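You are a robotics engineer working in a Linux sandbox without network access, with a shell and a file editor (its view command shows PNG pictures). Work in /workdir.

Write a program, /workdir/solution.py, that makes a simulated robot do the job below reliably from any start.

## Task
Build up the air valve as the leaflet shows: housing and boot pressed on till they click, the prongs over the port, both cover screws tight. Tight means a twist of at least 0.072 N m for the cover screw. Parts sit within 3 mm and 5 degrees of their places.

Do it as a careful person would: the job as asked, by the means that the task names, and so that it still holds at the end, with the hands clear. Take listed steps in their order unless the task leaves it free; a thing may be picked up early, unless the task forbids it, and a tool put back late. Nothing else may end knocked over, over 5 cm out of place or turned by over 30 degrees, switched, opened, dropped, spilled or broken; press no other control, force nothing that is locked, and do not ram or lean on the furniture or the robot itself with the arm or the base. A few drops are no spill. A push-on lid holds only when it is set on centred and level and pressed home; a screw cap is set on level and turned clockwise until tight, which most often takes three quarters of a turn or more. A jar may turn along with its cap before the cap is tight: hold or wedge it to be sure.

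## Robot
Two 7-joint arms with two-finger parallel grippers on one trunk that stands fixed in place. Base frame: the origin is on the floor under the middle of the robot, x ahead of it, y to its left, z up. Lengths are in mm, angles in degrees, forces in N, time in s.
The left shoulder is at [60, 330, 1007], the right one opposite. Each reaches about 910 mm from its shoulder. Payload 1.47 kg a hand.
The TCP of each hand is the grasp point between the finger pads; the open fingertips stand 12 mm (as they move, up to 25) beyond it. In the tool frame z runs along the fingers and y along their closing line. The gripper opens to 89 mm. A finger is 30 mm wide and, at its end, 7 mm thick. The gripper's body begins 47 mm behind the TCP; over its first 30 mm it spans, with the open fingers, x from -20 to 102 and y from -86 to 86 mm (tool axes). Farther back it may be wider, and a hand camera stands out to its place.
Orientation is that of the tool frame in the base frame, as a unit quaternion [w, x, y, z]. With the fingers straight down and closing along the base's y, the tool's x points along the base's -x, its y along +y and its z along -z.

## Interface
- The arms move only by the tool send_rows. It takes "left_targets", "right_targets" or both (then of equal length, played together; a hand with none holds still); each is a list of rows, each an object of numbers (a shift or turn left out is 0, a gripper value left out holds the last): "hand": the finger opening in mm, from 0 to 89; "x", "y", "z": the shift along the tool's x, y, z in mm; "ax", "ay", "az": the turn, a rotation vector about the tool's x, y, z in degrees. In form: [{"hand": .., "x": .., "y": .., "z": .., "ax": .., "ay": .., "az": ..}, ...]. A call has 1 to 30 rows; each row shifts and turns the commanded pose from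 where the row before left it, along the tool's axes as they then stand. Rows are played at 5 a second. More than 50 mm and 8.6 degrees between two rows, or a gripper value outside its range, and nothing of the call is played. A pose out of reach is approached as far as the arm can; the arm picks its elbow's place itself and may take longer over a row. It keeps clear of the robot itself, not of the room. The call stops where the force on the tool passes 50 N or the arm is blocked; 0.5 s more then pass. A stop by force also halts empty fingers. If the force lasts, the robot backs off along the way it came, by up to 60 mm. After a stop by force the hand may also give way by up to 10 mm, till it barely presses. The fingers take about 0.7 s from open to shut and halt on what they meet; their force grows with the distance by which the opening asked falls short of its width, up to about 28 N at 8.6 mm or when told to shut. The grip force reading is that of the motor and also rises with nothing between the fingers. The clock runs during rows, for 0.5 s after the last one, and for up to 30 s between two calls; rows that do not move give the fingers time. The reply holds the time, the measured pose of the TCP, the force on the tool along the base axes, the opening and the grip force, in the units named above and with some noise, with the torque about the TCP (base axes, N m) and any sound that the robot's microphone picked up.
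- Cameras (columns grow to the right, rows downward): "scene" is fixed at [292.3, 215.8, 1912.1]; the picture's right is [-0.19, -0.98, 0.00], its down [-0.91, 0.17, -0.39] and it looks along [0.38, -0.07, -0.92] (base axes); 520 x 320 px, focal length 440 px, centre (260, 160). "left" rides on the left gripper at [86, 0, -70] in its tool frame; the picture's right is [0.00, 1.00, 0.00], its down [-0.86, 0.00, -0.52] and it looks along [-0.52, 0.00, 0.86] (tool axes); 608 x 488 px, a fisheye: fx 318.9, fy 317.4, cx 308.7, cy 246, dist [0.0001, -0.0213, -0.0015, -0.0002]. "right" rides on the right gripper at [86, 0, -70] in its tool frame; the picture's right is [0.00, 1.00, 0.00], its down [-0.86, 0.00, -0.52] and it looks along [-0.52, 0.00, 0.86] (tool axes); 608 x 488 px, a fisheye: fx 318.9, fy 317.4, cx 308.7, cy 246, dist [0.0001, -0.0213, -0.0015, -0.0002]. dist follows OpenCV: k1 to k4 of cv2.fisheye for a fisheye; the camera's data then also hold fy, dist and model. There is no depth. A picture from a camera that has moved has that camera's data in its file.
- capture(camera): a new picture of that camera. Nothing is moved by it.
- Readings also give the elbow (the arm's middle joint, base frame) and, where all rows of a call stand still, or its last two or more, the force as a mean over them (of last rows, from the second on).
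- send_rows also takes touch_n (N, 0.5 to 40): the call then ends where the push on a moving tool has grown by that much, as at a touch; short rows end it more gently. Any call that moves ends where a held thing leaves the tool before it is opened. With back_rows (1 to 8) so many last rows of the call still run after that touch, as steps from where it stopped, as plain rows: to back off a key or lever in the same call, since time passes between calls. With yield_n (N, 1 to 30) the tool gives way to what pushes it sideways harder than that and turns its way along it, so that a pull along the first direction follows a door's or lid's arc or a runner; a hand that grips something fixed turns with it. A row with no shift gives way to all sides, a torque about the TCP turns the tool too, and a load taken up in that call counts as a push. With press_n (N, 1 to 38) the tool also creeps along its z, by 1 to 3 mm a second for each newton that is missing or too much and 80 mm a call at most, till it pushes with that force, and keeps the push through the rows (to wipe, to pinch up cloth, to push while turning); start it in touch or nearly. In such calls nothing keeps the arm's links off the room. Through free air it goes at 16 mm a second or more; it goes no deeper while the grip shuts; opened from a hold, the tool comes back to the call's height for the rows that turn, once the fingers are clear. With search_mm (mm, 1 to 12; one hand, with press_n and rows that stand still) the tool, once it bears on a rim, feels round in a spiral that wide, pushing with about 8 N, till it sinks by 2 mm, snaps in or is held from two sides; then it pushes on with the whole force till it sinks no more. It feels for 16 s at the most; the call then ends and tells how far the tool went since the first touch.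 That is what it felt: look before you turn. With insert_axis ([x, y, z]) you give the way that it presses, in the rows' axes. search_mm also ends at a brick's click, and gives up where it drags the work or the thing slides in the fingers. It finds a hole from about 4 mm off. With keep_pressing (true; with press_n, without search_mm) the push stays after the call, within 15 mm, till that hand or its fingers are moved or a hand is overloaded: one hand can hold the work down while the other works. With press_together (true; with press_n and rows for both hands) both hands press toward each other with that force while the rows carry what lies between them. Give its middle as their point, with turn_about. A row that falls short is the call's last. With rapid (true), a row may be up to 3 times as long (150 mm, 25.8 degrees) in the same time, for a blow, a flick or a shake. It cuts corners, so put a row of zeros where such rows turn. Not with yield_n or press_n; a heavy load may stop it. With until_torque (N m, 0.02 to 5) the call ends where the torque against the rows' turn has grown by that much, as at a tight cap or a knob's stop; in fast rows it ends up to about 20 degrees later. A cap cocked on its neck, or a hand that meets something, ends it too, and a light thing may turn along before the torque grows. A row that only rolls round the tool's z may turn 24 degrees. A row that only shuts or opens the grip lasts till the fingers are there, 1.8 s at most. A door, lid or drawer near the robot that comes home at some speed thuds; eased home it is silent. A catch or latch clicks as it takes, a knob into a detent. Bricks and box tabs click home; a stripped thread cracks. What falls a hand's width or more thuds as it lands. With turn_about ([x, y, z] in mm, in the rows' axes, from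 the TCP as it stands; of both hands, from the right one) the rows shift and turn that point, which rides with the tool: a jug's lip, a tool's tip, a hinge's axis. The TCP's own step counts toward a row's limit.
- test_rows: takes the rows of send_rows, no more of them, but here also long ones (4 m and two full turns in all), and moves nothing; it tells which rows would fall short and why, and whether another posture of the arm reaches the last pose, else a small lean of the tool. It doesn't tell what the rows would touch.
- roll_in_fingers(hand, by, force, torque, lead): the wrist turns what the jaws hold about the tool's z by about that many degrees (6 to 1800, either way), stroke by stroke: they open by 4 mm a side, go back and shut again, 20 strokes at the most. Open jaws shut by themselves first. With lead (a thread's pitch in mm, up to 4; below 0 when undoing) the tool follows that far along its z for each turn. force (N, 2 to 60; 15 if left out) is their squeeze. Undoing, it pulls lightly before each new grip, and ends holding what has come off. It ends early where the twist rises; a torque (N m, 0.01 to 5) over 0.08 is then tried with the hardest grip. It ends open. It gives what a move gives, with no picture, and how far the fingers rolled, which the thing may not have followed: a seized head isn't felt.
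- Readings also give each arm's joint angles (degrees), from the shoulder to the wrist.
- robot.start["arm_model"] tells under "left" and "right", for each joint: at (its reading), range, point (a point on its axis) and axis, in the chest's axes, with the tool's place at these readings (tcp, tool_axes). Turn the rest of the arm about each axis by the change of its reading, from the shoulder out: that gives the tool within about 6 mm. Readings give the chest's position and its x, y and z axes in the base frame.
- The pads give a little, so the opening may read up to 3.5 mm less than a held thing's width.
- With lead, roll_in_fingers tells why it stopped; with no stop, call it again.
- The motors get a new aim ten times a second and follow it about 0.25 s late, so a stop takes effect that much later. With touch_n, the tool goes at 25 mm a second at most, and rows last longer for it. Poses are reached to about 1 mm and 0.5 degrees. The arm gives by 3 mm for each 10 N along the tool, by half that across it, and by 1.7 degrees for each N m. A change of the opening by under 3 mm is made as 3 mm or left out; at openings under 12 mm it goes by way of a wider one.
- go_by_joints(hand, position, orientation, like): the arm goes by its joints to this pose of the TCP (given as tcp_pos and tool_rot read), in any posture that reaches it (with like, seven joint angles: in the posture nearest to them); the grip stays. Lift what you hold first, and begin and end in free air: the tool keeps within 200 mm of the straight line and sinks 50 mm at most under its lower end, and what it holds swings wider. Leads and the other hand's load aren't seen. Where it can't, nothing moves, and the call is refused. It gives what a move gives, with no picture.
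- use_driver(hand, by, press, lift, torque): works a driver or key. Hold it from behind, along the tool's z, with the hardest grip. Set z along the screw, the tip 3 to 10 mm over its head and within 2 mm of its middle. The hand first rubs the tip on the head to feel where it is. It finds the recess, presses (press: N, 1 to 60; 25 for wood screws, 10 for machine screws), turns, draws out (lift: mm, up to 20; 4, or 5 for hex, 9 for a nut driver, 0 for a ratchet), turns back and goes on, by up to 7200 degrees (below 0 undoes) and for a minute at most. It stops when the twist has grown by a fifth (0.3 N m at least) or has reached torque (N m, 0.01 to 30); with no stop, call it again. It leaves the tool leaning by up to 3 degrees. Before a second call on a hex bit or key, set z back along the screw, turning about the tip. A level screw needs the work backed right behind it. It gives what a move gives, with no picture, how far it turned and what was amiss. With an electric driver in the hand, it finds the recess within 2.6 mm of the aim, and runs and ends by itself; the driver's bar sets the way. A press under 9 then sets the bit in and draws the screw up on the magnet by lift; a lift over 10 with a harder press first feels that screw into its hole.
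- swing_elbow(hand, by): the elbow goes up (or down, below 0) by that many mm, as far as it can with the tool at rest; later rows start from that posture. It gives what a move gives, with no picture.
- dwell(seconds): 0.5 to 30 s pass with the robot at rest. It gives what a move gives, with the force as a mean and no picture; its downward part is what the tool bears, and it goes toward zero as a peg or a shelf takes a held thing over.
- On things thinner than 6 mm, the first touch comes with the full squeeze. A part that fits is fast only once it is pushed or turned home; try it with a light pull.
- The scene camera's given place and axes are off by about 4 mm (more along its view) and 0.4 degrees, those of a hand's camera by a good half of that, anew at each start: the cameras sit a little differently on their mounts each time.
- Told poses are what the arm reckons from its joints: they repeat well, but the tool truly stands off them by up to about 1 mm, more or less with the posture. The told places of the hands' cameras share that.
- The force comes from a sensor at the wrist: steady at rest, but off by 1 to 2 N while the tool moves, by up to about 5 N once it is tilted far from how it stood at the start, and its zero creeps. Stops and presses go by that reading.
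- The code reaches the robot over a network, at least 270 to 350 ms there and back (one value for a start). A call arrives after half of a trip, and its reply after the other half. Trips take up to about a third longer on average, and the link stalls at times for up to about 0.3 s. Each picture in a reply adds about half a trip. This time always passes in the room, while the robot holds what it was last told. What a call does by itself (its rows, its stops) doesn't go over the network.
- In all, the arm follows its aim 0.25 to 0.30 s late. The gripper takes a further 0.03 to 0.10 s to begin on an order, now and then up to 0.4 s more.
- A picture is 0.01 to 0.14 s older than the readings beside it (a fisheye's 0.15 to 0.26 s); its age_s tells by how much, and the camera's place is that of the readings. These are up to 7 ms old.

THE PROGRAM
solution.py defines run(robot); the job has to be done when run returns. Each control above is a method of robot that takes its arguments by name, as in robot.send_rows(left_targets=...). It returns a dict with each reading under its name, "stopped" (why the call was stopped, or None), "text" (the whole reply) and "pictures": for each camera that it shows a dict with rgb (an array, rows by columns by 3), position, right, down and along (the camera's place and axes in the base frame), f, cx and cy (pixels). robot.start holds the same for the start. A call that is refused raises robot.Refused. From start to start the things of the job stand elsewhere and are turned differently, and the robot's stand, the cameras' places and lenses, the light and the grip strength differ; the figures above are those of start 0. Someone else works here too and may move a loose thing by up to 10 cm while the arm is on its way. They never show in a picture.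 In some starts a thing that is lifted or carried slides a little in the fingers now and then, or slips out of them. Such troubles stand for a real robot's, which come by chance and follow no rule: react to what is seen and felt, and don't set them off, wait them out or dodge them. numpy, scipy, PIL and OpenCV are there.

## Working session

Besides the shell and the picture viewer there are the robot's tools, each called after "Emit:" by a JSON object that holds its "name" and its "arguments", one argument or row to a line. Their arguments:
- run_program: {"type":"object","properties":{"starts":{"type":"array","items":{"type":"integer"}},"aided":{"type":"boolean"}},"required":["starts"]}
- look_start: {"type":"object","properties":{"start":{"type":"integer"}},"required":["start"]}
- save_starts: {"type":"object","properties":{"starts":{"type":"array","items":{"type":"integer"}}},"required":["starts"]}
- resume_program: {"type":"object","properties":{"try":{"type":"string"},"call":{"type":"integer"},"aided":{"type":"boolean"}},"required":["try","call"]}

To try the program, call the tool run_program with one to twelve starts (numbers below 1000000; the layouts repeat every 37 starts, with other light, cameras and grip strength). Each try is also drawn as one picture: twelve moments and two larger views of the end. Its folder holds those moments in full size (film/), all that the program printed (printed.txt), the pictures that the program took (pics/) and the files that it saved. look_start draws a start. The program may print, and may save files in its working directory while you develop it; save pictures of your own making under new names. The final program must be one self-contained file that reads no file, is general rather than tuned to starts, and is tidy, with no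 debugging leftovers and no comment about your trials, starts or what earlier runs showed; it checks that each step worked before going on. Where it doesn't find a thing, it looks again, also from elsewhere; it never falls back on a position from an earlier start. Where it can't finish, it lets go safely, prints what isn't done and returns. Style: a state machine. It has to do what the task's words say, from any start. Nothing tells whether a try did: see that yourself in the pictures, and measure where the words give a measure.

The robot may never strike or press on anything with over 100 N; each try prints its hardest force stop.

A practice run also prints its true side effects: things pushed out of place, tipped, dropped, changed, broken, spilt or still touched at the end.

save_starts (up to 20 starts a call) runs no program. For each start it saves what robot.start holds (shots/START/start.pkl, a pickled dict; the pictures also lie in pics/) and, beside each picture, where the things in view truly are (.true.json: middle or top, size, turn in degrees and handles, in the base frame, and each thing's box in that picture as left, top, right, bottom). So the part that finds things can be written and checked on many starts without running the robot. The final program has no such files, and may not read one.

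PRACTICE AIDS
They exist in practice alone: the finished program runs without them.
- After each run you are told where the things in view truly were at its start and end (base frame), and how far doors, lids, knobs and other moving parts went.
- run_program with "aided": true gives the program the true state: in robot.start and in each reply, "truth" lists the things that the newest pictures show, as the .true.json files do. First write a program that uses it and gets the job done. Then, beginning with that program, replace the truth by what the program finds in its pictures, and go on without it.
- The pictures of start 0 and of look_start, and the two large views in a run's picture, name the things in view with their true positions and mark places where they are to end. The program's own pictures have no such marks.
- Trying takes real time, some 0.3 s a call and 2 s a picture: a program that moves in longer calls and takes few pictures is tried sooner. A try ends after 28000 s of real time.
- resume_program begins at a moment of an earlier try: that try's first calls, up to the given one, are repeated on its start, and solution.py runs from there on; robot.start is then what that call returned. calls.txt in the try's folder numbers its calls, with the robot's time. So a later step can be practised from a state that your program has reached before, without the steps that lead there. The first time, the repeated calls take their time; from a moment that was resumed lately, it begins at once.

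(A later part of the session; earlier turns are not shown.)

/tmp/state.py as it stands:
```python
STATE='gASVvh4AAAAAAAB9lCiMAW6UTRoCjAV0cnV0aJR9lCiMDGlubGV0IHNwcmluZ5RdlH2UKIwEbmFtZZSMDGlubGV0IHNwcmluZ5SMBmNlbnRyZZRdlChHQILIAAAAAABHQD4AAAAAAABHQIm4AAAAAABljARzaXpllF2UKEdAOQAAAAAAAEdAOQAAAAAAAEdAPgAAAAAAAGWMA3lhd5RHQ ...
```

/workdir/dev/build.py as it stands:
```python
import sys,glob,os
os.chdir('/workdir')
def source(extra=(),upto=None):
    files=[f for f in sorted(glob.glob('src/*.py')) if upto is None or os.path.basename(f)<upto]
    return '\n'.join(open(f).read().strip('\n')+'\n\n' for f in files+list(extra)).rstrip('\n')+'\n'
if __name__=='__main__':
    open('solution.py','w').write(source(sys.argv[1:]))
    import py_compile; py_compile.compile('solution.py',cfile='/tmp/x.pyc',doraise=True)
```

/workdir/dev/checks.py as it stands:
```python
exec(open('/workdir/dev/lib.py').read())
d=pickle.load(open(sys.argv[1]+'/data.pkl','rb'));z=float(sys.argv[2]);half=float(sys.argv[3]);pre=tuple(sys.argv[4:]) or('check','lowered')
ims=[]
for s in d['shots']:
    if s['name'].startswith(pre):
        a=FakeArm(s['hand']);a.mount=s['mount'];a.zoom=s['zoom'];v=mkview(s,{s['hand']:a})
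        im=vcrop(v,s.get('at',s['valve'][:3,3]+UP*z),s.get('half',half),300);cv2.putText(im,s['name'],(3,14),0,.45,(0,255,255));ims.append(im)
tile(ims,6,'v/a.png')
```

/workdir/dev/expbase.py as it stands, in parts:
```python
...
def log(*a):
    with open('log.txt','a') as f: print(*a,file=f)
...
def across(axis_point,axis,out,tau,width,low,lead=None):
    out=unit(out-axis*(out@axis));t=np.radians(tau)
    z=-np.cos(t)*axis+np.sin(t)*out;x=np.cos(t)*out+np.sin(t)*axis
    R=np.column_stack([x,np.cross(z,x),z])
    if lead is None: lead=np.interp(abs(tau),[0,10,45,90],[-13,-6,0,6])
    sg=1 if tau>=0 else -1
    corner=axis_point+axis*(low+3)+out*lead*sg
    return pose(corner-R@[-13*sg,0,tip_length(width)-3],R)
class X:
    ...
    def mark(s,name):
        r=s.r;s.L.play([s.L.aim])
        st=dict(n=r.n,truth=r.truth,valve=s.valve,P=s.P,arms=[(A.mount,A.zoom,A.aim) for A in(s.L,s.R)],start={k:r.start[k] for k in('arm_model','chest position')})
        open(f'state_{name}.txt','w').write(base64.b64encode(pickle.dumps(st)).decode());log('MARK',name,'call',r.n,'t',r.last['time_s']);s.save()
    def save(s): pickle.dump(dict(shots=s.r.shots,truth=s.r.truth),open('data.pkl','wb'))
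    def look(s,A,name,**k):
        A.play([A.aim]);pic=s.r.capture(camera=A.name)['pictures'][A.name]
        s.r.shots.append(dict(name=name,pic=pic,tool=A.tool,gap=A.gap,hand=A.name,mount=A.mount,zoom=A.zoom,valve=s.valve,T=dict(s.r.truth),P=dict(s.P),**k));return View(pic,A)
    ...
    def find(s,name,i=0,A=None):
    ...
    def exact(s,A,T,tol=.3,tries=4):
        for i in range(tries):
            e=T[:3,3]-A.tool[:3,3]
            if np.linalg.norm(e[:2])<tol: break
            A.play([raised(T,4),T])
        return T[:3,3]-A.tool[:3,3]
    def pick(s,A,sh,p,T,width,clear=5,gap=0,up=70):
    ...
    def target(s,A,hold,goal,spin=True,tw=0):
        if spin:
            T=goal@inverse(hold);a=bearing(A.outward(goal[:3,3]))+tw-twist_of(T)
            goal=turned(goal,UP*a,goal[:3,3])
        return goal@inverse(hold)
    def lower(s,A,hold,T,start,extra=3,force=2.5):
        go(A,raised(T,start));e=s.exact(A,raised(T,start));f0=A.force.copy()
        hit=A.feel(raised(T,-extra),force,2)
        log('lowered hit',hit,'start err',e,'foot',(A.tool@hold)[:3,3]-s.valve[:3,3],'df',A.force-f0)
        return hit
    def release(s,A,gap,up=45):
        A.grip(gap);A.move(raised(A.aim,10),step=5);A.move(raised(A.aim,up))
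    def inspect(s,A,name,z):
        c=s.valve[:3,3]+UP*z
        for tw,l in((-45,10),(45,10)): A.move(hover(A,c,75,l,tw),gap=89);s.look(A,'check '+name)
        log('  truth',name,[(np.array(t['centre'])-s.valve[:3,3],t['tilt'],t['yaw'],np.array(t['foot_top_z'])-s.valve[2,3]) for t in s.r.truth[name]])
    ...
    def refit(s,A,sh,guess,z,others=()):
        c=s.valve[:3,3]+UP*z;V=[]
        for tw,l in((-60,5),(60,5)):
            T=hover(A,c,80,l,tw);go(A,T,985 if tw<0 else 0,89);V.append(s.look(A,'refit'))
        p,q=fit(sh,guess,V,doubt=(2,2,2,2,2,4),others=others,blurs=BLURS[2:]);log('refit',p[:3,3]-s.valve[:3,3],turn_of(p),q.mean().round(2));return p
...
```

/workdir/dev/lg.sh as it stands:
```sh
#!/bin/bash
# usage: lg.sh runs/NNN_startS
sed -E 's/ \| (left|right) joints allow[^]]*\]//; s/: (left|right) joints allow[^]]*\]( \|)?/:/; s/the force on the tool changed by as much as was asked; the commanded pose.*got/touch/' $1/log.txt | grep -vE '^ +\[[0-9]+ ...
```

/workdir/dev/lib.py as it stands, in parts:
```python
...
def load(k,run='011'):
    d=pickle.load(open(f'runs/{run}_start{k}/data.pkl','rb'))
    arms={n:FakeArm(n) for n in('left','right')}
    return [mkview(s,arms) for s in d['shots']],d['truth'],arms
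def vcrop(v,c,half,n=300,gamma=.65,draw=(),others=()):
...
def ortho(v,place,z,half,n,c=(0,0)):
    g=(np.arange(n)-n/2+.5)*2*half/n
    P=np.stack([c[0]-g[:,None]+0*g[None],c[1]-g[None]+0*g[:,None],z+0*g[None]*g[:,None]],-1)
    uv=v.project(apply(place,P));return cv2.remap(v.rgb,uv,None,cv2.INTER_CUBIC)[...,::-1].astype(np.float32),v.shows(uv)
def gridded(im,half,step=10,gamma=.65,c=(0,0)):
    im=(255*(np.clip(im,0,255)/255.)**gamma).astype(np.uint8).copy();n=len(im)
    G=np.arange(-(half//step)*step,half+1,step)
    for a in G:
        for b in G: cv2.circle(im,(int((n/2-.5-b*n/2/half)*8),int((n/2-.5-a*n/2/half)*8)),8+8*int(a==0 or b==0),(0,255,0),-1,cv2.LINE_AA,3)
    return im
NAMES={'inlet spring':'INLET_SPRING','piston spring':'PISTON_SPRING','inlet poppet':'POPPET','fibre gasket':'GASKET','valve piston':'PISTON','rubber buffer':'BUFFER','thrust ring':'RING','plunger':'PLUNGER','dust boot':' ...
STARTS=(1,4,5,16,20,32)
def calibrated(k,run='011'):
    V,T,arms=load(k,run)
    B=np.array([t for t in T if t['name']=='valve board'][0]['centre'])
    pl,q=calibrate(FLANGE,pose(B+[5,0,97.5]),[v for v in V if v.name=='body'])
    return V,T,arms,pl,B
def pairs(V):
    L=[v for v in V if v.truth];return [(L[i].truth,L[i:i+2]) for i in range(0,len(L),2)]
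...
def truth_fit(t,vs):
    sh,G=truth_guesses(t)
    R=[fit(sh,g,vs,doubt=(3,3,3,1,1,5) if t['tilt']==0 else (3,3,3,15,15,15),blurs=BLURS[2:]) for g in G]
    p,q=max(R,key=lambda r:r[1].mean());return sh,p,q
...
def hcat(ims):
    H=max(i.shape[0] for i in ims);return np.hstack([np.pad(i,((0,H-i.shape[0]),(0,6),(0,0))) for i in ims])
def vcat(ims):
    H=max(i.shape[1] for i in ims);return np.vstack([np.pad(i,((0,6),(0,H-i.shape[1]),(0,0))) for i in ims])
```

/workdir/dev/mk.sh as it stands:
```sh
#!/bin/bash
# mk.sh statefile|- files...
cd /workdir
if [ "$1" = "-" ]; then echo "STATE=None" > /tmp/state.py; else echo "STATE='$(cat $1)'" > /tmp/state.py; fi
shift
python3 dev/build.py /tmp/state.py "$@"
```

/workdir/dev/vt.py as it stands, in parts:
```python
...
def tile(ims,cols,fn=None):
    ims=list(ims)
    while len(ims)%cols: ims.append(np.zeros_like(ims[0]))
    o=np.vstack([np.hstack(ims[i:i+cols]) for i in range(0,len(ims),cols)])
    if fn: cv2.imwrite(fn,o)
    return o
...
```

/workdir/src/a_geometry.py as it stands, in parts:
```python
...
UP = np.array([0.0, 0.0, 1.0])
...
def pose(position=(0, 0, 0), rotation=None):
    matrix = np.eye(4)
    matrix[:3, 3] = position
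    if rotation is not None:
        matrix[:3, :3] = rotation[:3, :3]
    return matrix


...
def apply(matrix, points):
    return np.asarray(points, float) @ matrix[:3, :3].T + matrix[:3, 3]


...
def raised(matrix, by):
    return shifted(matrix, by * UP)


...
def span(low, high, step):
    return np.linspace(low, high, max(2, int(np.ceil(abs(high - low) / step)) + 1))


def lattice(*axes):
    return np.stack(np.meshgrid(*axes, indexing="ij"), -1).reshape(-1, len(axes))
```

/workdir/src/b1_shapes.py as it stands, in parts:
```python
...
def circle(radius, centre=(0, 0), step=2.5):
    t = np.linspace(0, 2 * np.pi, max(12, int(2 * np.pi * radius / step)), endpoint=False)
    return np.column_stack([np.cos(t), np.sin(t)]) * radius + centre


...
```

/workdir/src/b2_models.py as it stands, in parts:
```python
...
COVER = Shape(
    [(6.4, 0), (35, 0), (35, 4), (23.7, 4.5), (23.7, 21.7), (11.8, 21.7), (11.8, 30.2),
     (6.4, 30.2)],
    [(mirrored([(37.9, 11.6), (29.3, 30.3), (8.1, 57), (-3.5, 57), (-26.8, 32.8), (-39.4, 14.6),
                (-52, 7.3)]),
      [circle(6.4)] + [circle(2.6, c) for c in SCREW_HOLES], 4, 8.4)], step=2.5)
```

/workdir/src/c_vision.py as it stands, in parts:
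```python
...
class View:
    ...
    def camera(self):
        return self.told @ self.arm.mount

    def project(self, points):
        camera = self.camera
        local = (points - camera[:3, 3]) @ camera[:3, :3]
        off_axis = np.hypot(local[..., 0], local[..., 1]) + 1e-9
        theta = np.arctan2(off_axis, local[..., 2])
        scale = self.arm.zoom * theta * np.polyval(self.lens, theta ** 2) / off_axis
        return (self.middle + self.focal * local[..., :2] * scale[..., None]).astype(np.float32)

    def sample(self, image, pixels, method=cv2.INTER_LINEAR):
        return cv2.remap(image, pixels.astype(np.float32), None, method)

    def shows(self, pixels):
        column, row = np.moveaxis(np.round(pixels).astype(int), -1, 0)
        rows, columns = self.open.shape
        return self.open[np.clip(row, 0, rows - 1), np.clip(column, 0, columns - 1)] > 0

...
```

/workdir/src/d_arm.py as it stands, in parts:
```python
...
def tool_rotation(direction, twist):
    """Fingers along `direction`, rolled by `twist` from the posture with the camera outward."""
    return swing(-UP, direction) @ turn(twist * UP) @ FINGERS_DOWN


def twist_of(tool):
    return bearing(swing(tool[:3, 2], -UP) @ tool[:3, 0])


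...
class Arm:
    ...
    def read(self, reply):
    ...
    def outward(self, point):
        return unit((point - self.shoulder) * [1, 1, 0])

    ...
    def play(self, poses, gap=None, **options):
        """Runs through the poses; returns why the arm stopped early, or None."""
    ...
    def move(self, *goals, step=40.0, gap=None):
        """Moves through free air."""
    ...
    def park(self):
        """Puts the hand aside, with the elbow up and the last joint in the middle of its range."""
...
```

View /workdir/v/a.png

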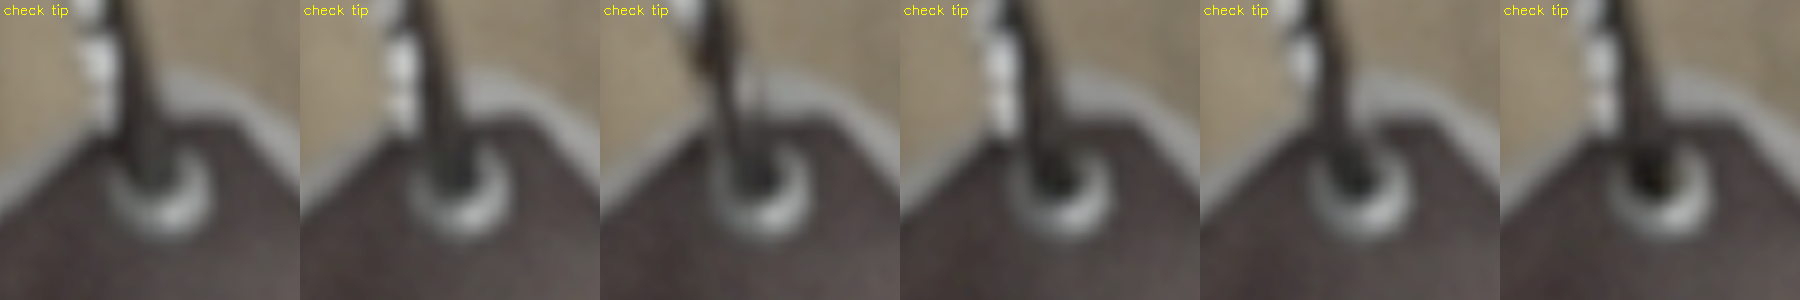

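```bash
cd /workdir; cat > dev/e1.py <<'E'
def run(robot):
    x=X(robot,STATE);A=x.L;R=x.R
    try:
        hole=x.P['hole'];head=hole+[0.0,-0.2,9.5];G=x.P['G']
        def at(b,z):
            Rr=tool_rotation(-UP,b);return pose(head+UP*z-Rr@G[:3,3],Rr)
        A.move(at(60,5));x.exact(A,at(60,5))
        d=x.r.use_driver(hand='left',by=200,press=10,torque=.05,lift=4);A.read(d);A.aim=A.tool
        def spin(rows,**k):
            d=x.r.send_rows(left_targets=rows,turn_about=G[:3,3].tolist(),**k);A.read(d);A.aim=A.tool;return d
        def yaw():
            return [t['yaw'] for t in x.r.capture(camera='right')['truth'] if t['name']=='cover screw' and t['centre'][2]>850][0]
        spin([{}]*4,press_n=10);log('y',yaw(),A.force)
        spin([dict(az=-3)]*22,press_n=10);log('y',yaw(),A.force)
        for i in range(36):
            d=spin([dict(az=2)]*2,press_n=10);t=A.torque.copy();f=A.force.copy()
            log('D',round(twist_of(A.tool),1),yaw(),round(t[2],3),round(t[2]-np.cross(A.tool[:3,:3]@G[:3,3],f)[2]/1000,3),f,d['text'].count('heard'))
    finally: x.save()
E
dev/mk.sh runs/028_start35/state_aimed.txt dev/expbase.py dev/e1.py
```

```text
(no output)
```

Emit:
{"name": "resume_program", "arguments": {
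  "try": "028_start35",
  "call": 538,
  "aided": true
}}

```text
start 35: the program ran to its end; ended at 1112 s after 78 calls; force stops 0; side effects: av driver is still touched; picture: runs/030_start35/film.png
truly, at the start (base frame, mm): inlet spring middle [741.0, 264.0, 755.0], turned 26.0 degrees; inlet poppet middle [497.0, 18.0, 770.0], turned 29.0 degrees; fibre gasket middle [540.0, 345.0, 761.0], turned -90.0 degrees; piston spring middle [605.0, 289.0, 770.0], turned 175.0 degrees; valve piston middle [632.0, 415.0, 763.0], turned -118.0 degrees; rubber buffer middle [657.0, -222.0, 759.0], turned -90.0 degrees; thrust ring middle [657.0, -288.0, 762.0], turned -90.0 degrees; top cover middle [643.0, -120.0, 767.0], turned -90.0 degrees; plunger middle [595.0, -222.0, 771.0], turned -90.0 degrees; piston housing middle [637.0, 195.0, 780.0], turned -90.0 degrees; dust boot middle [605.0, -360.0, 750.0], turned -33.0 degrees; cross screwdriver middle [520.0, -195.0, 767.0], turned -90.0 degrees; mounted air valve middle [593.0, 30.0, 802.0], turned -90.0 degrees; valve board middle [595.0, 30.0, 752.0], turned -90.0 degrees
truly, at the end (base frame, mm): valve piston middle [600.0, 30.0, 888.0], turned -156.0 degrees; top cover middle [593.0, 29.0, 912.0], turned -91.0 degrees; plunger middle [595.0, -222.0, 771.0], turned -90.0 degrees; piston housing middle [597.0, 30.0, 872.0], turned -91.0 degrees; cover screw middle [603.0, 76.0, 900.0], turned 17.0 degrees; cover screw middle [709.0, 106.0, 743.0], turned 0.0 degrees; dust boot middle [605.0, -360.0, 750.0], turned -33.0 degrees; cross screwdriver middle [606.0, 85.0, 1008.0], turned 169.0 degrees; mounted air valve middle [594.0, 30.0, 802.0], turned -91.0 degrees; valve board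 middle [595.0, 30.0, 752.0], turned -90.0 degrees; valve leaflet middle [884.0, 27.0, 873.0], turned -88.0 degrees
```

```bash
cd /workdir; dev/lg.sh runs/030_start35 100 | grep -v "the torque grew"
```

```text
      [540] use_driver: turned: 0.0 | stopped: the twist has grown
y 86.0 [-0.5  0.9  9.7]
y 149.0 [-1.   0.2  7.6]
D 49.4 145.0 -0.01 -0.016 [-0.6  0.6  9.8] 0
D 45.7 141.0 -0.01 -0.017 [-0.8  0.3  9. ] 0
D 41.4 137.0 -0.01 -0.016 [-0.6  1.1  9.3] 0
D 37.4 133.0 -0.02 -0.025 [-0.6  0.3  8.6] 0
D 33.7 129.0 -0.01 -0.017 [-0.9  0.3 10.2] 0
D 29.5 125.0 0.0 -0.002 [-0.2  0.6  9.9] 0
D 25.5 122.0 0.03 0.025 [-0.3  0.9  9.4] 0
D 21.7 121.0 0.01 0.004 [-0.7  1.   9.1] 0
D 17.9 120.0 0.02 0.015 [-0.6  0.7  9.5] 0
D 13.7 119.0 0.0 -0.003 [-0.5  0.7  9. ] 0
D 9.9 115.0 0.05 0.047 [-0.1  0.9  8.3] 0
D 5.8 111.0 0.04 0.037 [ 0.   1.1 10.1] 0
D 1.9 108.0 0.05 0.047 [-0.3  0.8  7.7] 0
D -2.2 104.0 0.08 0.078 [-0.6  0.7  8.1] 0
D -6.1 100.0 0.11 0.108 [-0.1  0.9  8.9] 0
D -10.0 96.0 0.12 0.118 [0.3 0.7 8.4] 0
D -14.1 92.0 0.15 0.149 [-0.2  0.6  9. ] 0
D -17.8 88.0 0.18 0.179 [-0.3  0.6  8.9] 0
D -21.8 84.0 0.2 0.201 [-0.4  0.4  8.9] 0
D -25.9 80.0 0.24 0.24 [-0.2  0.5  8.9] 0
D -29.7 76.0 0.21 0.21 [-0.2  0.6  9. ] 0
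D -33.6 73.0 0.28 0.283 [-0.5  0.   8.8] 0
D -37.7 68.0 0.38 0.388 [-1.3  0.3  8.1] 0
D -41.6 64.0 0.39 0.393 [-0.4  0.3  9.2] 0
D -45.5 60.0 0.46 0.461 [-0.1  1.1  9.2] 0
D -49.5 57.0 0.46 0.462 [-0.2  0.6  9.5] 0
D -53.5 53.0 0.44 0.443 [-0.3  0.7  9. ] 0
D -57.4 49.0 0.49 0.492 [-0.1  0.7  9.7] 0
D -61.5 45.0 0.57 0.577 [-0.6  1.   9.1] 0
D -65.2 41.0 0.57 0.574 [-0.1  0.8  8.9] 0
D -69.2 37.0 0.5 0.509 [-0.8  0.5  8.2] 0
D -73.2 33.0 0.56 0.567 [0.  1.3 9.2] 0
D -77.2 29.0 0.64 0.654 [-0.1  2.1  9. ] 0
D -81.1 25.0 0.67 0.678 [-0.2  0.9  9.3] 0
D -84.9 22.0 0.76 0.772 [-0.7  0.8  9.9] 0
D -89.0 18.0 0.66 0.672 [-0.7  0.9  8.9] 0
```

```bash
cd /workdir
cat > dev/e1.py <<'E'
def run(robot):
    x=X(robot,STATE);A=x.L;R=x.R
    try:
        hole=x.P['hole']
        A.play([raised(A.aim,30)]);A.play([raised(A.aim,60)]);log(A.park())
        C=x.refit(R,COVER,x.P['cover'],70);x.P['cover']=C
        A,sh,p=x.find('plunger');T=across(p[:3,3],p[:3,2],A.outward(p[:3,3]),0,12,24)
        hold=x.pick(A,sh,p,T,12,5)
        T=x.target(A,hold,pose(apply(C,[0,0,14.5])),True)
        x.lower(A,hold,T,22,3,2.5);x.look(A,'lowered plunger');x.mark('plunger_low')
        if (A.tool@hold)[2,3]>C[2,3]+22:
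            A.play([A.aim]*3,press_n=8,search_mm=3);log('searched',(A.tool@hold)[:3,3]-C[:3,3]);A.play([raised(A.aim,2)])
        x.release(A,22);x.inspect(A,'plunger',85);x.mark('plunger')
        A,sh,p=x.find('dust boot');T=across(p[:3,3],p[:3,2],A.outward(p[:3,3]),0,32.6,2.5)
        hold=x.pick(A,sh,p,T,32.6,5,gap=28)
        T=x.target(A,hold,pose(apply(C,[0,0,21.7])),True)
        x.lower(A,hold,T,36,3,3);x.look(A,'lowered boot');x.mark('boot_low')
        for f in(6,10,14,18):
            A.play([A.aim]*8,press_n=f);log('press',f,(A.tool@hold)[:3,3]-C[:3,3],A.force)
            if 'snap' in A.reply['text']: break
        A.play([raised(A.aim,3)]);x.release(A,44);x.inspect(A,'dust boot',80);x.mark('boot')
    finally: x.save()
E
dev/mk.sh runs/018_start35/state_rolled.txt dev/expbase.py dev/e1.py
```

```text
(no output)
```

Emit:
{"name": "resume_program", "arguments": {
  "try": "018_start35",
  "call": 476,
  "aided": true
}}

```text
start 35: the program crashed; ended at 1022 s after 86 calls; force stops 0; side effects: none; picture: runs/031_start35/film.png
truly, at the start (base frame, mm): inlet spring middle [741.0, 264.0, 755.0], turned 26.0 degrees; inlet poppet middle [497.0, 18.0, 770.0], turned 29.0 degrees; fibre gasket middle [540.0, 345.0, 761.0], turned -90.0 degrees; piston spring middle [605.0, 289.0, 770.0], turned 175.0 degrees; valve piston middle [632.0, 415.0, 763.0], turned -118.0 degrees; rubber buffer middle [657.0, -222.0, 759.0], turned -90.0 degrees; thrust ring middle [657.0, -288.0, 762.0], turned -90.0 degrees; top cover middle [643.0, -120.0, 767.0], turned -90.0 degrees; plunger middle [595.0, -222.0, 771.0], turned -90.0 degrees; piston housing middle [637.0, 195.0, 780.0], turned -90.0 degrees; dust boot middle [605.0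, -360.0, 750.0], turned -33.0 degrees; cross screwdriver middle [520.0, -195.0, 767.0], turned -90.0 degrees; mounted air valve middle [593.0, 30.0, 802.0], turned -90.0 degrees; valve board middle [595.0, 30.0, 752.0], turned -90.0 degrees
truly, at the end (base frame, mm): top cover middle [594.0, 29.0, 912.0], turned -90.0 degrees; plunger middle [601.0, 29.0, 930.0], turned -68.0 degrees; piston housing middle [597.0, 30.0, 872.0], turned -90.0 degrees; cover screw middle [603.0, 76.0, 900.0], turned 118.0 degrees; cover screw middle [709.0, 106.0, 743.0], turned 0.0 degrees; dust boot middle [601.0, 29.0, 928.0], turned 3.0 degrees; mounted air valve middle [593.0, 30.0, 802.0], turned -90.0 degrees; valve board middle [595.0, 30.0, 752.0], turned -90.0 degrees; cross screwdriver middle [520.0, -195.0, 767.0], turned -90.0 degrees; valve leaflet middle [884.0, 27.0, 873.0], turned -88.0 degrees
Traceback (most recent call last):
  File "solution.py", line 833, in run
    A.play([raised(A.aim,3)]);x.release(A,44);x.inspect(A,'dust boot',80);x.mark('boot')
                              ~~~~~~~~~^^^^^^
  File "solution.py", line 736, in release
    A.grip(gap);A.move(raised(A.aim,10),step=5);A.move(raised(A.aim,up))
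                ~~~~~~^^^^^^^^^^^^^^^^^^^^^^^^^
  File "solution.py", line 597, in move
    raise Trouble(f"the {self.name} hand fell short")
<run_path>.Trouble: the right hand fell short
```

```bash
cd /workdir; dev/lg.sh runs/031_start35 260 | grep -v "the torque grew"; python3 dev/checks.py runs/031_start35 80 35
```

```text
True
refit [ 1.27 -0.85 46.84] [ 0.54 -0.57 -0.13] 0.51
found plunger [ 595.81 -220.71  751.69] tilt 0.0 q 0.4 truth [595.0, -222.0, 771.0]
picked hit False err [-0.2   0.18  0.09] gap 11.5 11.5 df [-0.2  0.2 -0.7] in hand shift [-0.25 -0.07  0.77] [-0.15 -2.33  0.02] 0.71
      [512] send_rows: stopped in row 13 (right hand): touch
lowered hit True start err [ 0.16 -0.15 -0.25] foot [ 1.12 -0.79 61.48] df [-0.1  0.2  0.7]
MARK plunger_low call 515 t 947.6
  truth plunger [(array([ 0.92, -1.6 , 80.59]), 0, -68.0, array([61.59, 99.59]))]
MARK plunger call 525 t 961.5
found dust boot [ 606.17 -358.94  740.5 ] tilt 0.0 q 0.69 truth [605.0, -360.0, 750.0]
picked hit False err [ 0.58 -0.34  0.02] gap 29.2 29.2 df [ 0.1 -0.1 -0.8] in hand shift [-1.67  0.08  3.08] [ 0.21 -1.67 -0.09] 0.59
      [553] send_rows: stopped in row 20 (right hand): touch
lowered hit True start err [-0.15  0.05  0.85] foot [ 1.03 -0.87 70.19] df [0.  0.3 0.7]
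MARK boot_low call 556 t 1010.2
press 6 [ 0.12  0.19 23.25] [-0.9  1.   5.6]
press 10 [ 0.35  0.46 23.05] [-2.4  0.2  9.4]
      [559] send_rows: heard: snap
press 14 [ 0.49  1.03 18.16] [-3.   0.3 12.3]
```

View /workdir/v/a.png

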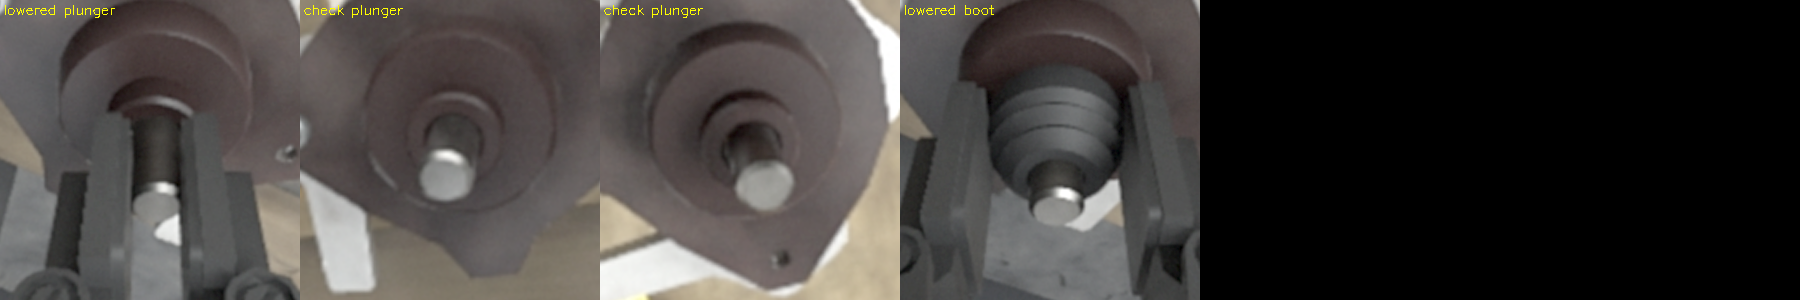

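```bash
cd /workdir
cat dev/collect.py; cat > /tmp/t.py <<'E'
exec(open('/workdir/dev/lib.py').read())
V,T,arms,pl,B=calibrated(20)
ims=[v.rgb[...,::-1] for v in V if v.name in('wide','survey')]
print([ (v.name,v.arm.name,v.camera[:3,3]-B) for v in V if v.name in('wide','survey')])
ims=[cv2.resize(i,None,fx=.62,fy=.62,interpolation=cv2.INTER_AREA) for i in ims]
cv2.imwrite('v/a.png',vcat([hcat(ims[:5]),hcat(ims[5:])]))
E
python3 /tmp/t.py
```

```text
import pickle
class View:
    def __init__(s,pic,arm): s.d=dict(pic=pic,tool=arm.tool,gap=arm.gap,hand=arm.name,q=arm.reply[arm.name+'_joint angles'])
def log(*a):
    with open('log.txt','a') as f: print(*a,file=f)
def run(robot):
    L,R=Arm(robot,'left'),Arm(robot,'right');SH=[];T={}
    def note(d):
        for t in d.get('truth',[]): T[(t['name'],tuple(t['centre']))]=t
    def shot(A,name,**k):
        A.play([A.aim]);d=robot.capture(camera=A.name);note(d)
        SH.append(dict(View(d['pictures'][A.name],A).d,name=name,**k))
        log(name,A.name,np.round(A.tool[:3,3]),SH[-1]['q'],A.reply['time_s'])
    def save(): pickle.dump(dict(shots=SH,truth=list(T.values())),open('data.pkl','wb'))
    note(robot.start)
    ok=[L.park(),R.park()]
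    if not ok[0]: ok[0]=L.park()
    log('park',ok)
    def down_at(A,cam,lean=18,twist=0):
        Rr=tool_rotation(turn([0,-lean,0])@-UP,twist)
        return pose(np.array(cam)-Rr@[86,0,-70],Rr)
    for A in (L,R):
        A.move(down_at(A,[600,180*A.side,1180]));shot(A,'wide');A.move(pose([380,400*A.side,1080],FINGERS_DOWN))
    B=np.array([t for t in T.values() if t['name'] in('valve board','mounted air valve')][-1]['centre']);B[2]=740
    def hover(A,c,dist,lean,twist):
        d=turn(np.cross(A.outward(c),UP)*lean)@-UP
        Rr=tool_rotation(d,bearing(A.outward(c))+twist)
        Tt=pose(c-d*dist,Rr)
        while A.slack(Tt)<3: Tt=turned(Tt,np.cross(A.outward(c),UP),c)
        return Tt
    def go(A,Tt,z=960):
        A.move(pose([*A.aim[:2,3],max(z,A.aim[2,3])],A.aim),pose([*Tt[:2,3],max(z,Tt[2,3])],Tt),Tt)
    for A in (L,R):
        s=A.side
        for dx,dy in [(-90,60),(-90,300),(90,300),(90,80)]:
            go(A,A.leaned(down_at(A,B+[dx,dy*s,300]),3));shot(A,'survey')
        c=B+[2,0,112]
        for dist,lean,tw in [(85,10,-80),(85,10,0),(85,10,80),(90,40,0)]:
            A.move(hover(A,c,dist,lean,tw));shot(A,'body')
        things=[t for t in T.values() if (t['centre'][1]-B[1])*s>0 and t['name'] not in('valve board','mounted air valve','valve leaflet','blue shorts','cross screwdriver')]
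        for t in sorted(things,key=lambda t:t['centre'][1]*s):
            c=np.array(t['centre']);near=abs(c[1]-B[1])<150
            for tw in (-45,45):
                Tt=hover(A,c,150 if near else 105,20 if c[0]>B[0]+60 else 5,tw)
                go(A,Tt,930 if tw<0 else 0);shot(A,t['name'],truth=t)
        go(A,pose([380,400*A.side,1080],FINGERS_DOWN));save()
[('wide', 'left', array([ 55.83, 148.78, 424.02])), ('wide', 'right', array([  53.11, -211.  ,  426.47])), ('survey', 'left', array([-89.77,  59.08, 285.11])), ('survey', 'left', array([-90.37, 299.48, 285.72])), ('survey', 'left', array([ 90.23, 298.68, 285.82])), ('survey', 'left', array([ 90.33,  78.78, 285.82])), ('survey', 'right', array([-91.09, -61.7 , 285.57])), ('survey', 'right', array([ -90.19, -300.6 ,  285.77])), ('survey', 'right', array([  89.31, -300.4 ,  286.57])), ('survey', 'right', array([ 89.41, -81.7 , 285.97]))]
```

View /workdir/v/a.png

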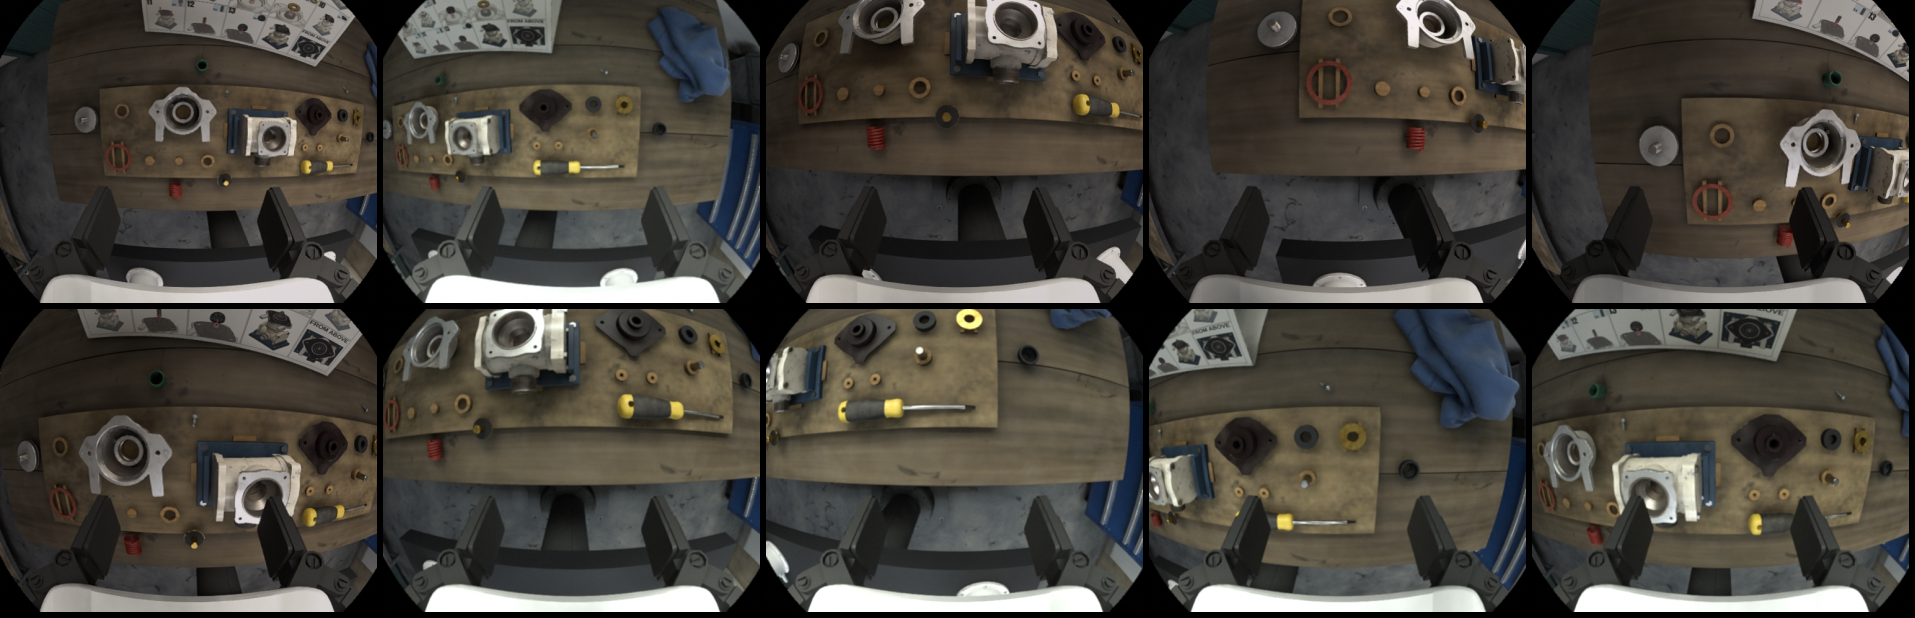

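```bash
cd /workdir; cat > /tmp/t.py <<'E'
exec(open('/workdir/dev/lib.py').read())
D={}
for k in STARTS:
    V,T,arms,pl,B=calibrated(k)
    P=[]
    for t,vs in pairs(V):
        sh,p,q=truth_fit(t,vs);P.append((t['name'],p,q.mean()))
    D[k]=dict(valve=pl,B=B,P=P,arms={n:(a.mount,a.zoom) for n,a in arms.items()})
pickle.dump(D,open('dev/fits.pkl','wb'))
E
time python3 /tmp/t.py
cat >> dev/lib.py <<'E'
def cached(k):
    D=pickle.load(open('dev/fits.pkl','rb'))[k];V,T,arms=load(k)
    for n,a in arms.items(): a.mount,a.zoom=D['arms'][n]
    return V,T,arms,D['valve'],D['B'],D['P']
E
cat > /tmp/t.py <<'E'
exec(open('/workdir/dev/lib.py').read())
rows=[]
for z in (764,):
    acc=[]
    for k in STARTS:
        V,T,arms,pl,B,P=cached(k)
        X=np.arange(125,-125,-.4);Y=np.arange(380,-380,-.4)
        W=np.stack([X[:,None]+0*Y,Y+0*X[:,None],0*X[:,None]*Y],-1)+[B[0],B[1],z]
        for v in V:
            if v.name=='body' or v.name=='wide': continue
            uv=v.project(W);d=W-v.camera[:3,3];ok=v.shows(uv)&(np.hypot(d[...,0],d[...,1])<-d[...,2]*.55)
            if ok.sum()<1000: continue
            im=v.sample(v.rgb,uv).astype(np.float32);im=im/np.median(im[ok],0)*[130,110,80];im[~ok]=np.nan;acc.append(im[::1].astype(np.float16))
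    out=np.zeros(acc[0].shape,np.float32)
    for i in range(0,len(X),50): out[i:i+50]=np.nanmedian(np.array([a[i:i+50] for a in acc],np.float32),0)
    im=np.clip(np.nan_to_num(out)*1.3,0,255).astype(np.uint8)[...,::-1].copy()
    for x in range(-120,121,20):
        for y in range(-360,361,20): cv2.circle(im,(int((380-y)/.4),int((125-x)/.4)),2 if x%100==0 and y%100==0 else 1,(0,255,0),-1)
    cv2.imwrite('v/a.png',im)
E
python3 /tmp/t.py 2>&1 | grep -v -i warn | tail -3
```

```text
real	0m48.819s
user	0m30.696s
sys	0m18.063s
```

View /workdir/v/a.png

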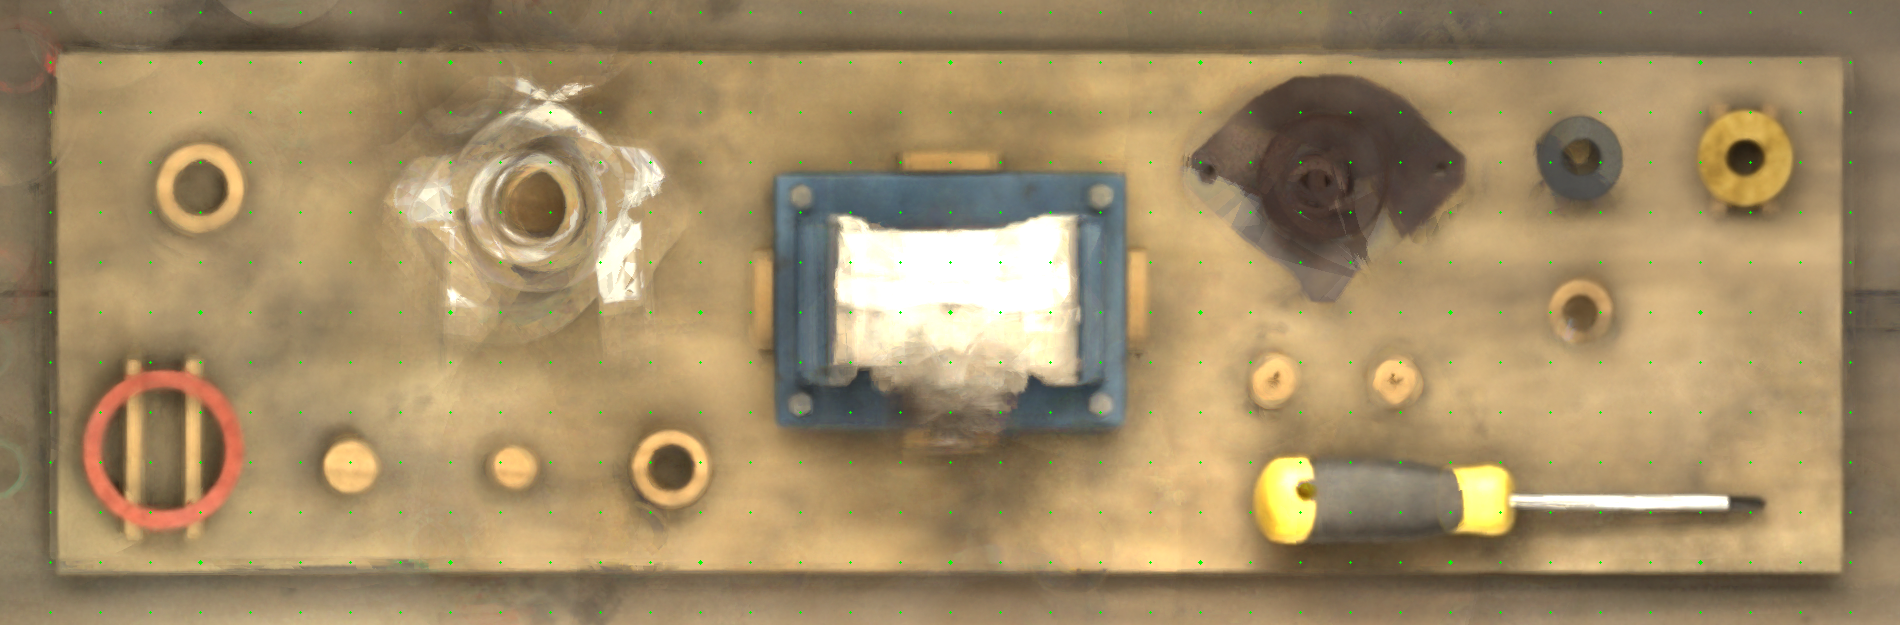

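```bash
cd /workdir; cat > /tmp/t.py <<'E'
exec(open('/workdir/dev/lib.py').read())
V,T,arms,pl,B,P=cached(1)
print([t for t in T if t['name'] in('mounted air valve','valve leaflet','blue shorts')],B,pl[:3,3])
bs=[v for v in V if v.name=='body']
ims=[gridded(ortho(v,pl,2,70,420)[0],70) for v in bs[:2]+bs[4:6]]
ims2=[vcrop(v,pl[:3,3]-UP*35,75,420) for v in [bs[3],bs[7]]+[v for v in V if v.name=='survey'][1::5]]
cv2.imwrite('v/a.png',vcat([hcat(ims),hcat(ims2[:4])]))
import json
o=[]
for s in range(40):
    d={}
    for c in ['scene','left','right']:
        for t in json.load(open(f'shots/{s}/pics/000_{c}.true.json'))['things']: d[t['name']]=t
    b=np.array(d['fibre gasket']['centre'][:2])+[55,-315]
    l=d.get('valve leaflet');c=d.get('blue shorts')
    if l: o.append([*(np.array(l['centre'][:2])-b),l['yaw'],*l['size']]+([*(np.array(c['centre'][:2])-b),c['foot_top_z'][1]] if c else [np.nan]*3))
o=np.array(o);print(np.nanmin(o,0),np.nanmax(o,0))
E
python3 /tmp/t.py 2>&1 | grep -v -i warn | tail -5
```

```text
    o=np.array(o);print(np.nanmin(o,0),np.nanmax(o,0))
                        ~~~~~~~~~^^^^^
    res = np.fmin.reduce(a, axis=axis, out=out, **kwargs)
ValueError: zero-size array to reduction operation fmin which has no identity
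```

View /workdir/v/a.png

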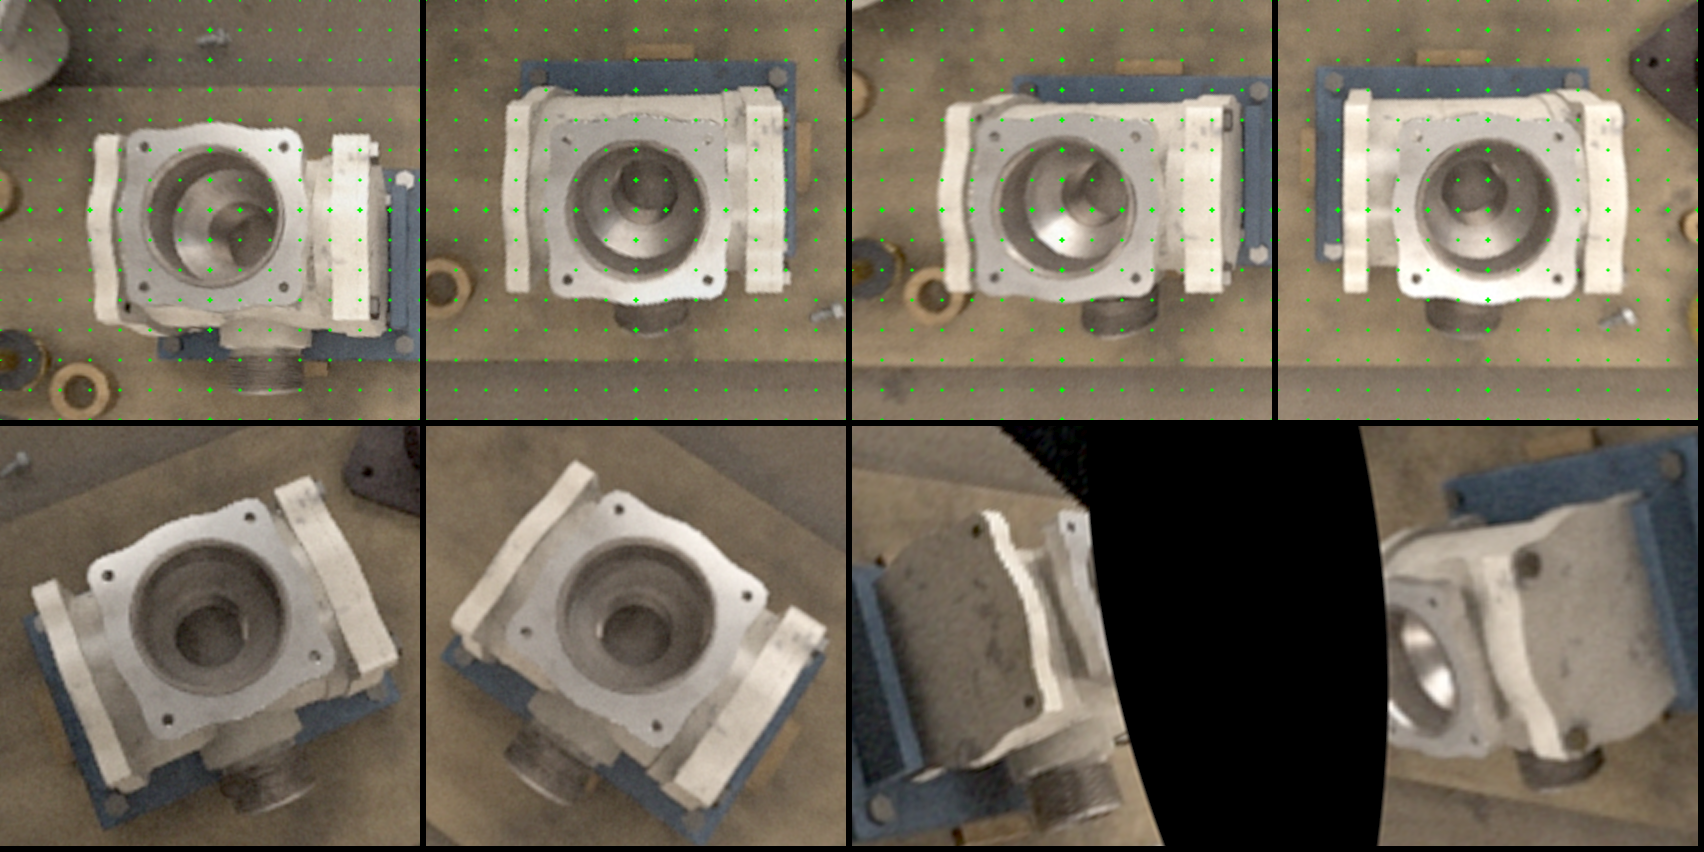

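```bash
cd /workdir
cat > /tmp/t.py <<'E'
exec(open('/workdir/dev/lib.py').read())
S={}
def feat(im):
    l=np.log(im+6);return np.stack([l[...,0]-l[...,1],l[...,2]-l[...,1],l.mean(-1)],-1)
rng=np.random.default_rng(0)
for k in STARTS:
    V,T,arms,pl,B,P=cached(k)
    things=[(globals()[NAMES[n]],p) for n,p,q in P]
    G=lattice(span(-170,175,6),span(-450,450,6));on=(abs(G[:,0])<105)&(abs(G[:,1])<360)
    W=np.column_stack([G+B[:2],np.where(on,752,740)])
    for v in V:
        if v.name=='body': continue
        F=feat(v.image);uv=v.project(W);ok=v.shows(uv)&(np.linalg.norm((W-v.camera[:3,3])[:,:2],axis=1)<1.2*(v.camera[2,3]-750))
        f=v.sample(F,uv[None])[0];f[:,2]-=on*.4;ref=np.median(f[ok],0);f[:,2]+=on*.4
        free=ok&~((abs(G[:,0])<110)&(abs(G[:,1])<130))&~((G[:,0]<-40)&(G[:,1]<-100)&(G[:,1]>-340))&~((G[:,0]>60)&(G[:,1]<-370))
        for sh,p in things: free&=np.linalg.norm((W-apply(p,sh.centre))[:,:2],axis=1)>sh.radius+25
        for n,m in(('board',free&on),('table',free&~on)):
            if m.sum()>20: S.setdefault(n,[]).append((f[m]-ref)[rng.integers(0,m.sum(),100)])
        for n,p,q in P:
            sh=globals()[NAMES[n]];c=apply(p,sh.centre);d=c-v.camera[:3,3]
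            if np.hypot(*d[:2])>-d[2]*.8 or q<.25: continue
            pts=apply(p,sh.skin);uv=v.project(pts)
            if v.shows(uv).mean()<.95 or abs(c[1]-B[1])<170 and (c[1]-B[1])*(v.camera[1,3]-c[1])<0: continue
            m=np.zeros(F.shape[:2],np.uint8);m[tuple(np.round(uv).astype(int).T[::-1])]=1
            m=cv2.erode(cv2.morphologyEx(m,cv2.MORPH_CLOSE,np.ones((5,5))),np.ones((2,2)))>0
            if m.sum()>10: S.setdefault(n,[]).append((F[m]-ref)[rng.integers(0,m.sum(),100)])
pickle.dump(S,open('/tmp/S.pkl','wb'))
ims=[]
for n,L in S.items():
    a=np.vstack(L);print(f'{n:15s}',len(L),np.median(a,0),a.std(0),'view sd',np.array([np.median(l,0) for l in L]).std(0))
    im=np.zeros((240,480,3),np.uint8)
    for col,b in(((90,90,90),np.vstack(S['board']+S['table'])),((0,255,255),a)):
        for f in b[::2]:
            im[int(np.clip(120-f[1]*130,0,239)),int(np.clip(100+f[0]*110,0,239))]=col
            im[int(np.clip(120-f[1]*130,0,239)),int(np.clip(360+f[2]*60,240,479))]=col
    cv2.putText(im,n,(3,14),0,.5,(255,255,255));ims.append(im)
tile(ims,4,'v/a.png')
E
python3 /tmp/t.py 2>&1 | grep -v -i warn | tail -15
```

```text
board           214 [ 0.02 -0.06  0.36] [0.03 0.05 0.34] view sd [0.01 0.02 0.11]
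table           216 [-0.01  0.02  0.15] [0.02 0.03 0.34] view sd [0.01 0.02 0.11]
cover screw     76 [-0.11  0.15  0.38] [0.03 0.05 0.33] view sd [0.02 0.03 0.2 ]
inlet spring    48 [-0.43 -0.05 -0.28] [0.11 0.06 0.52] view sd [0.04 0.02 0.17]
valve piston    36 [-0.1   0.15  0.69] [0.03 0.03 0.36] view sd [0.02 0.02 0.27]
fibre gasket    38 [ 0.44 -0.01  0.21] [0.08 0.03 0.15] view sd [0.02 0.01 0.1 ]
piston spring   42 [ 0.6   0.08 -0.23] [0.16 0.06 0.52] view sd [0.06 0.02 0.23]
top cover       30 [ 0.01  0.16 -0.44] [0.06 0.05 0.37] view sd [0.04 0.03 0.2 ]
rubber buffer   74 [-0.11  0.18 -0.27] [0.04 0.07 0.34] view sd [0.01 0.02 0.08]
plunger         75 [ 0.05 -0.1   0.14] [0.09 0.15 0.42] view sd [0.04 0.08 0.15]
thrust ring     64 [ 0.07 -0.47  0.22] [0.03 0.07 0.25] view sd [0.01 0.03 0.17]
dust boot       51 [-0.11  0.17 -0.41] [0.03 0.05 0.37] view sd [0.01 0.02 0.12]
inlet poppet    20 [-0.07  0.11 -0.2 ] [0.09 0.27 0.4 ] view sd [0.03 0.05 0.09]
piston housing  19 [-0.1   0.15  0.89] [0.05 0.06 0.67] view sd [0.01 0.02 0.21]
```

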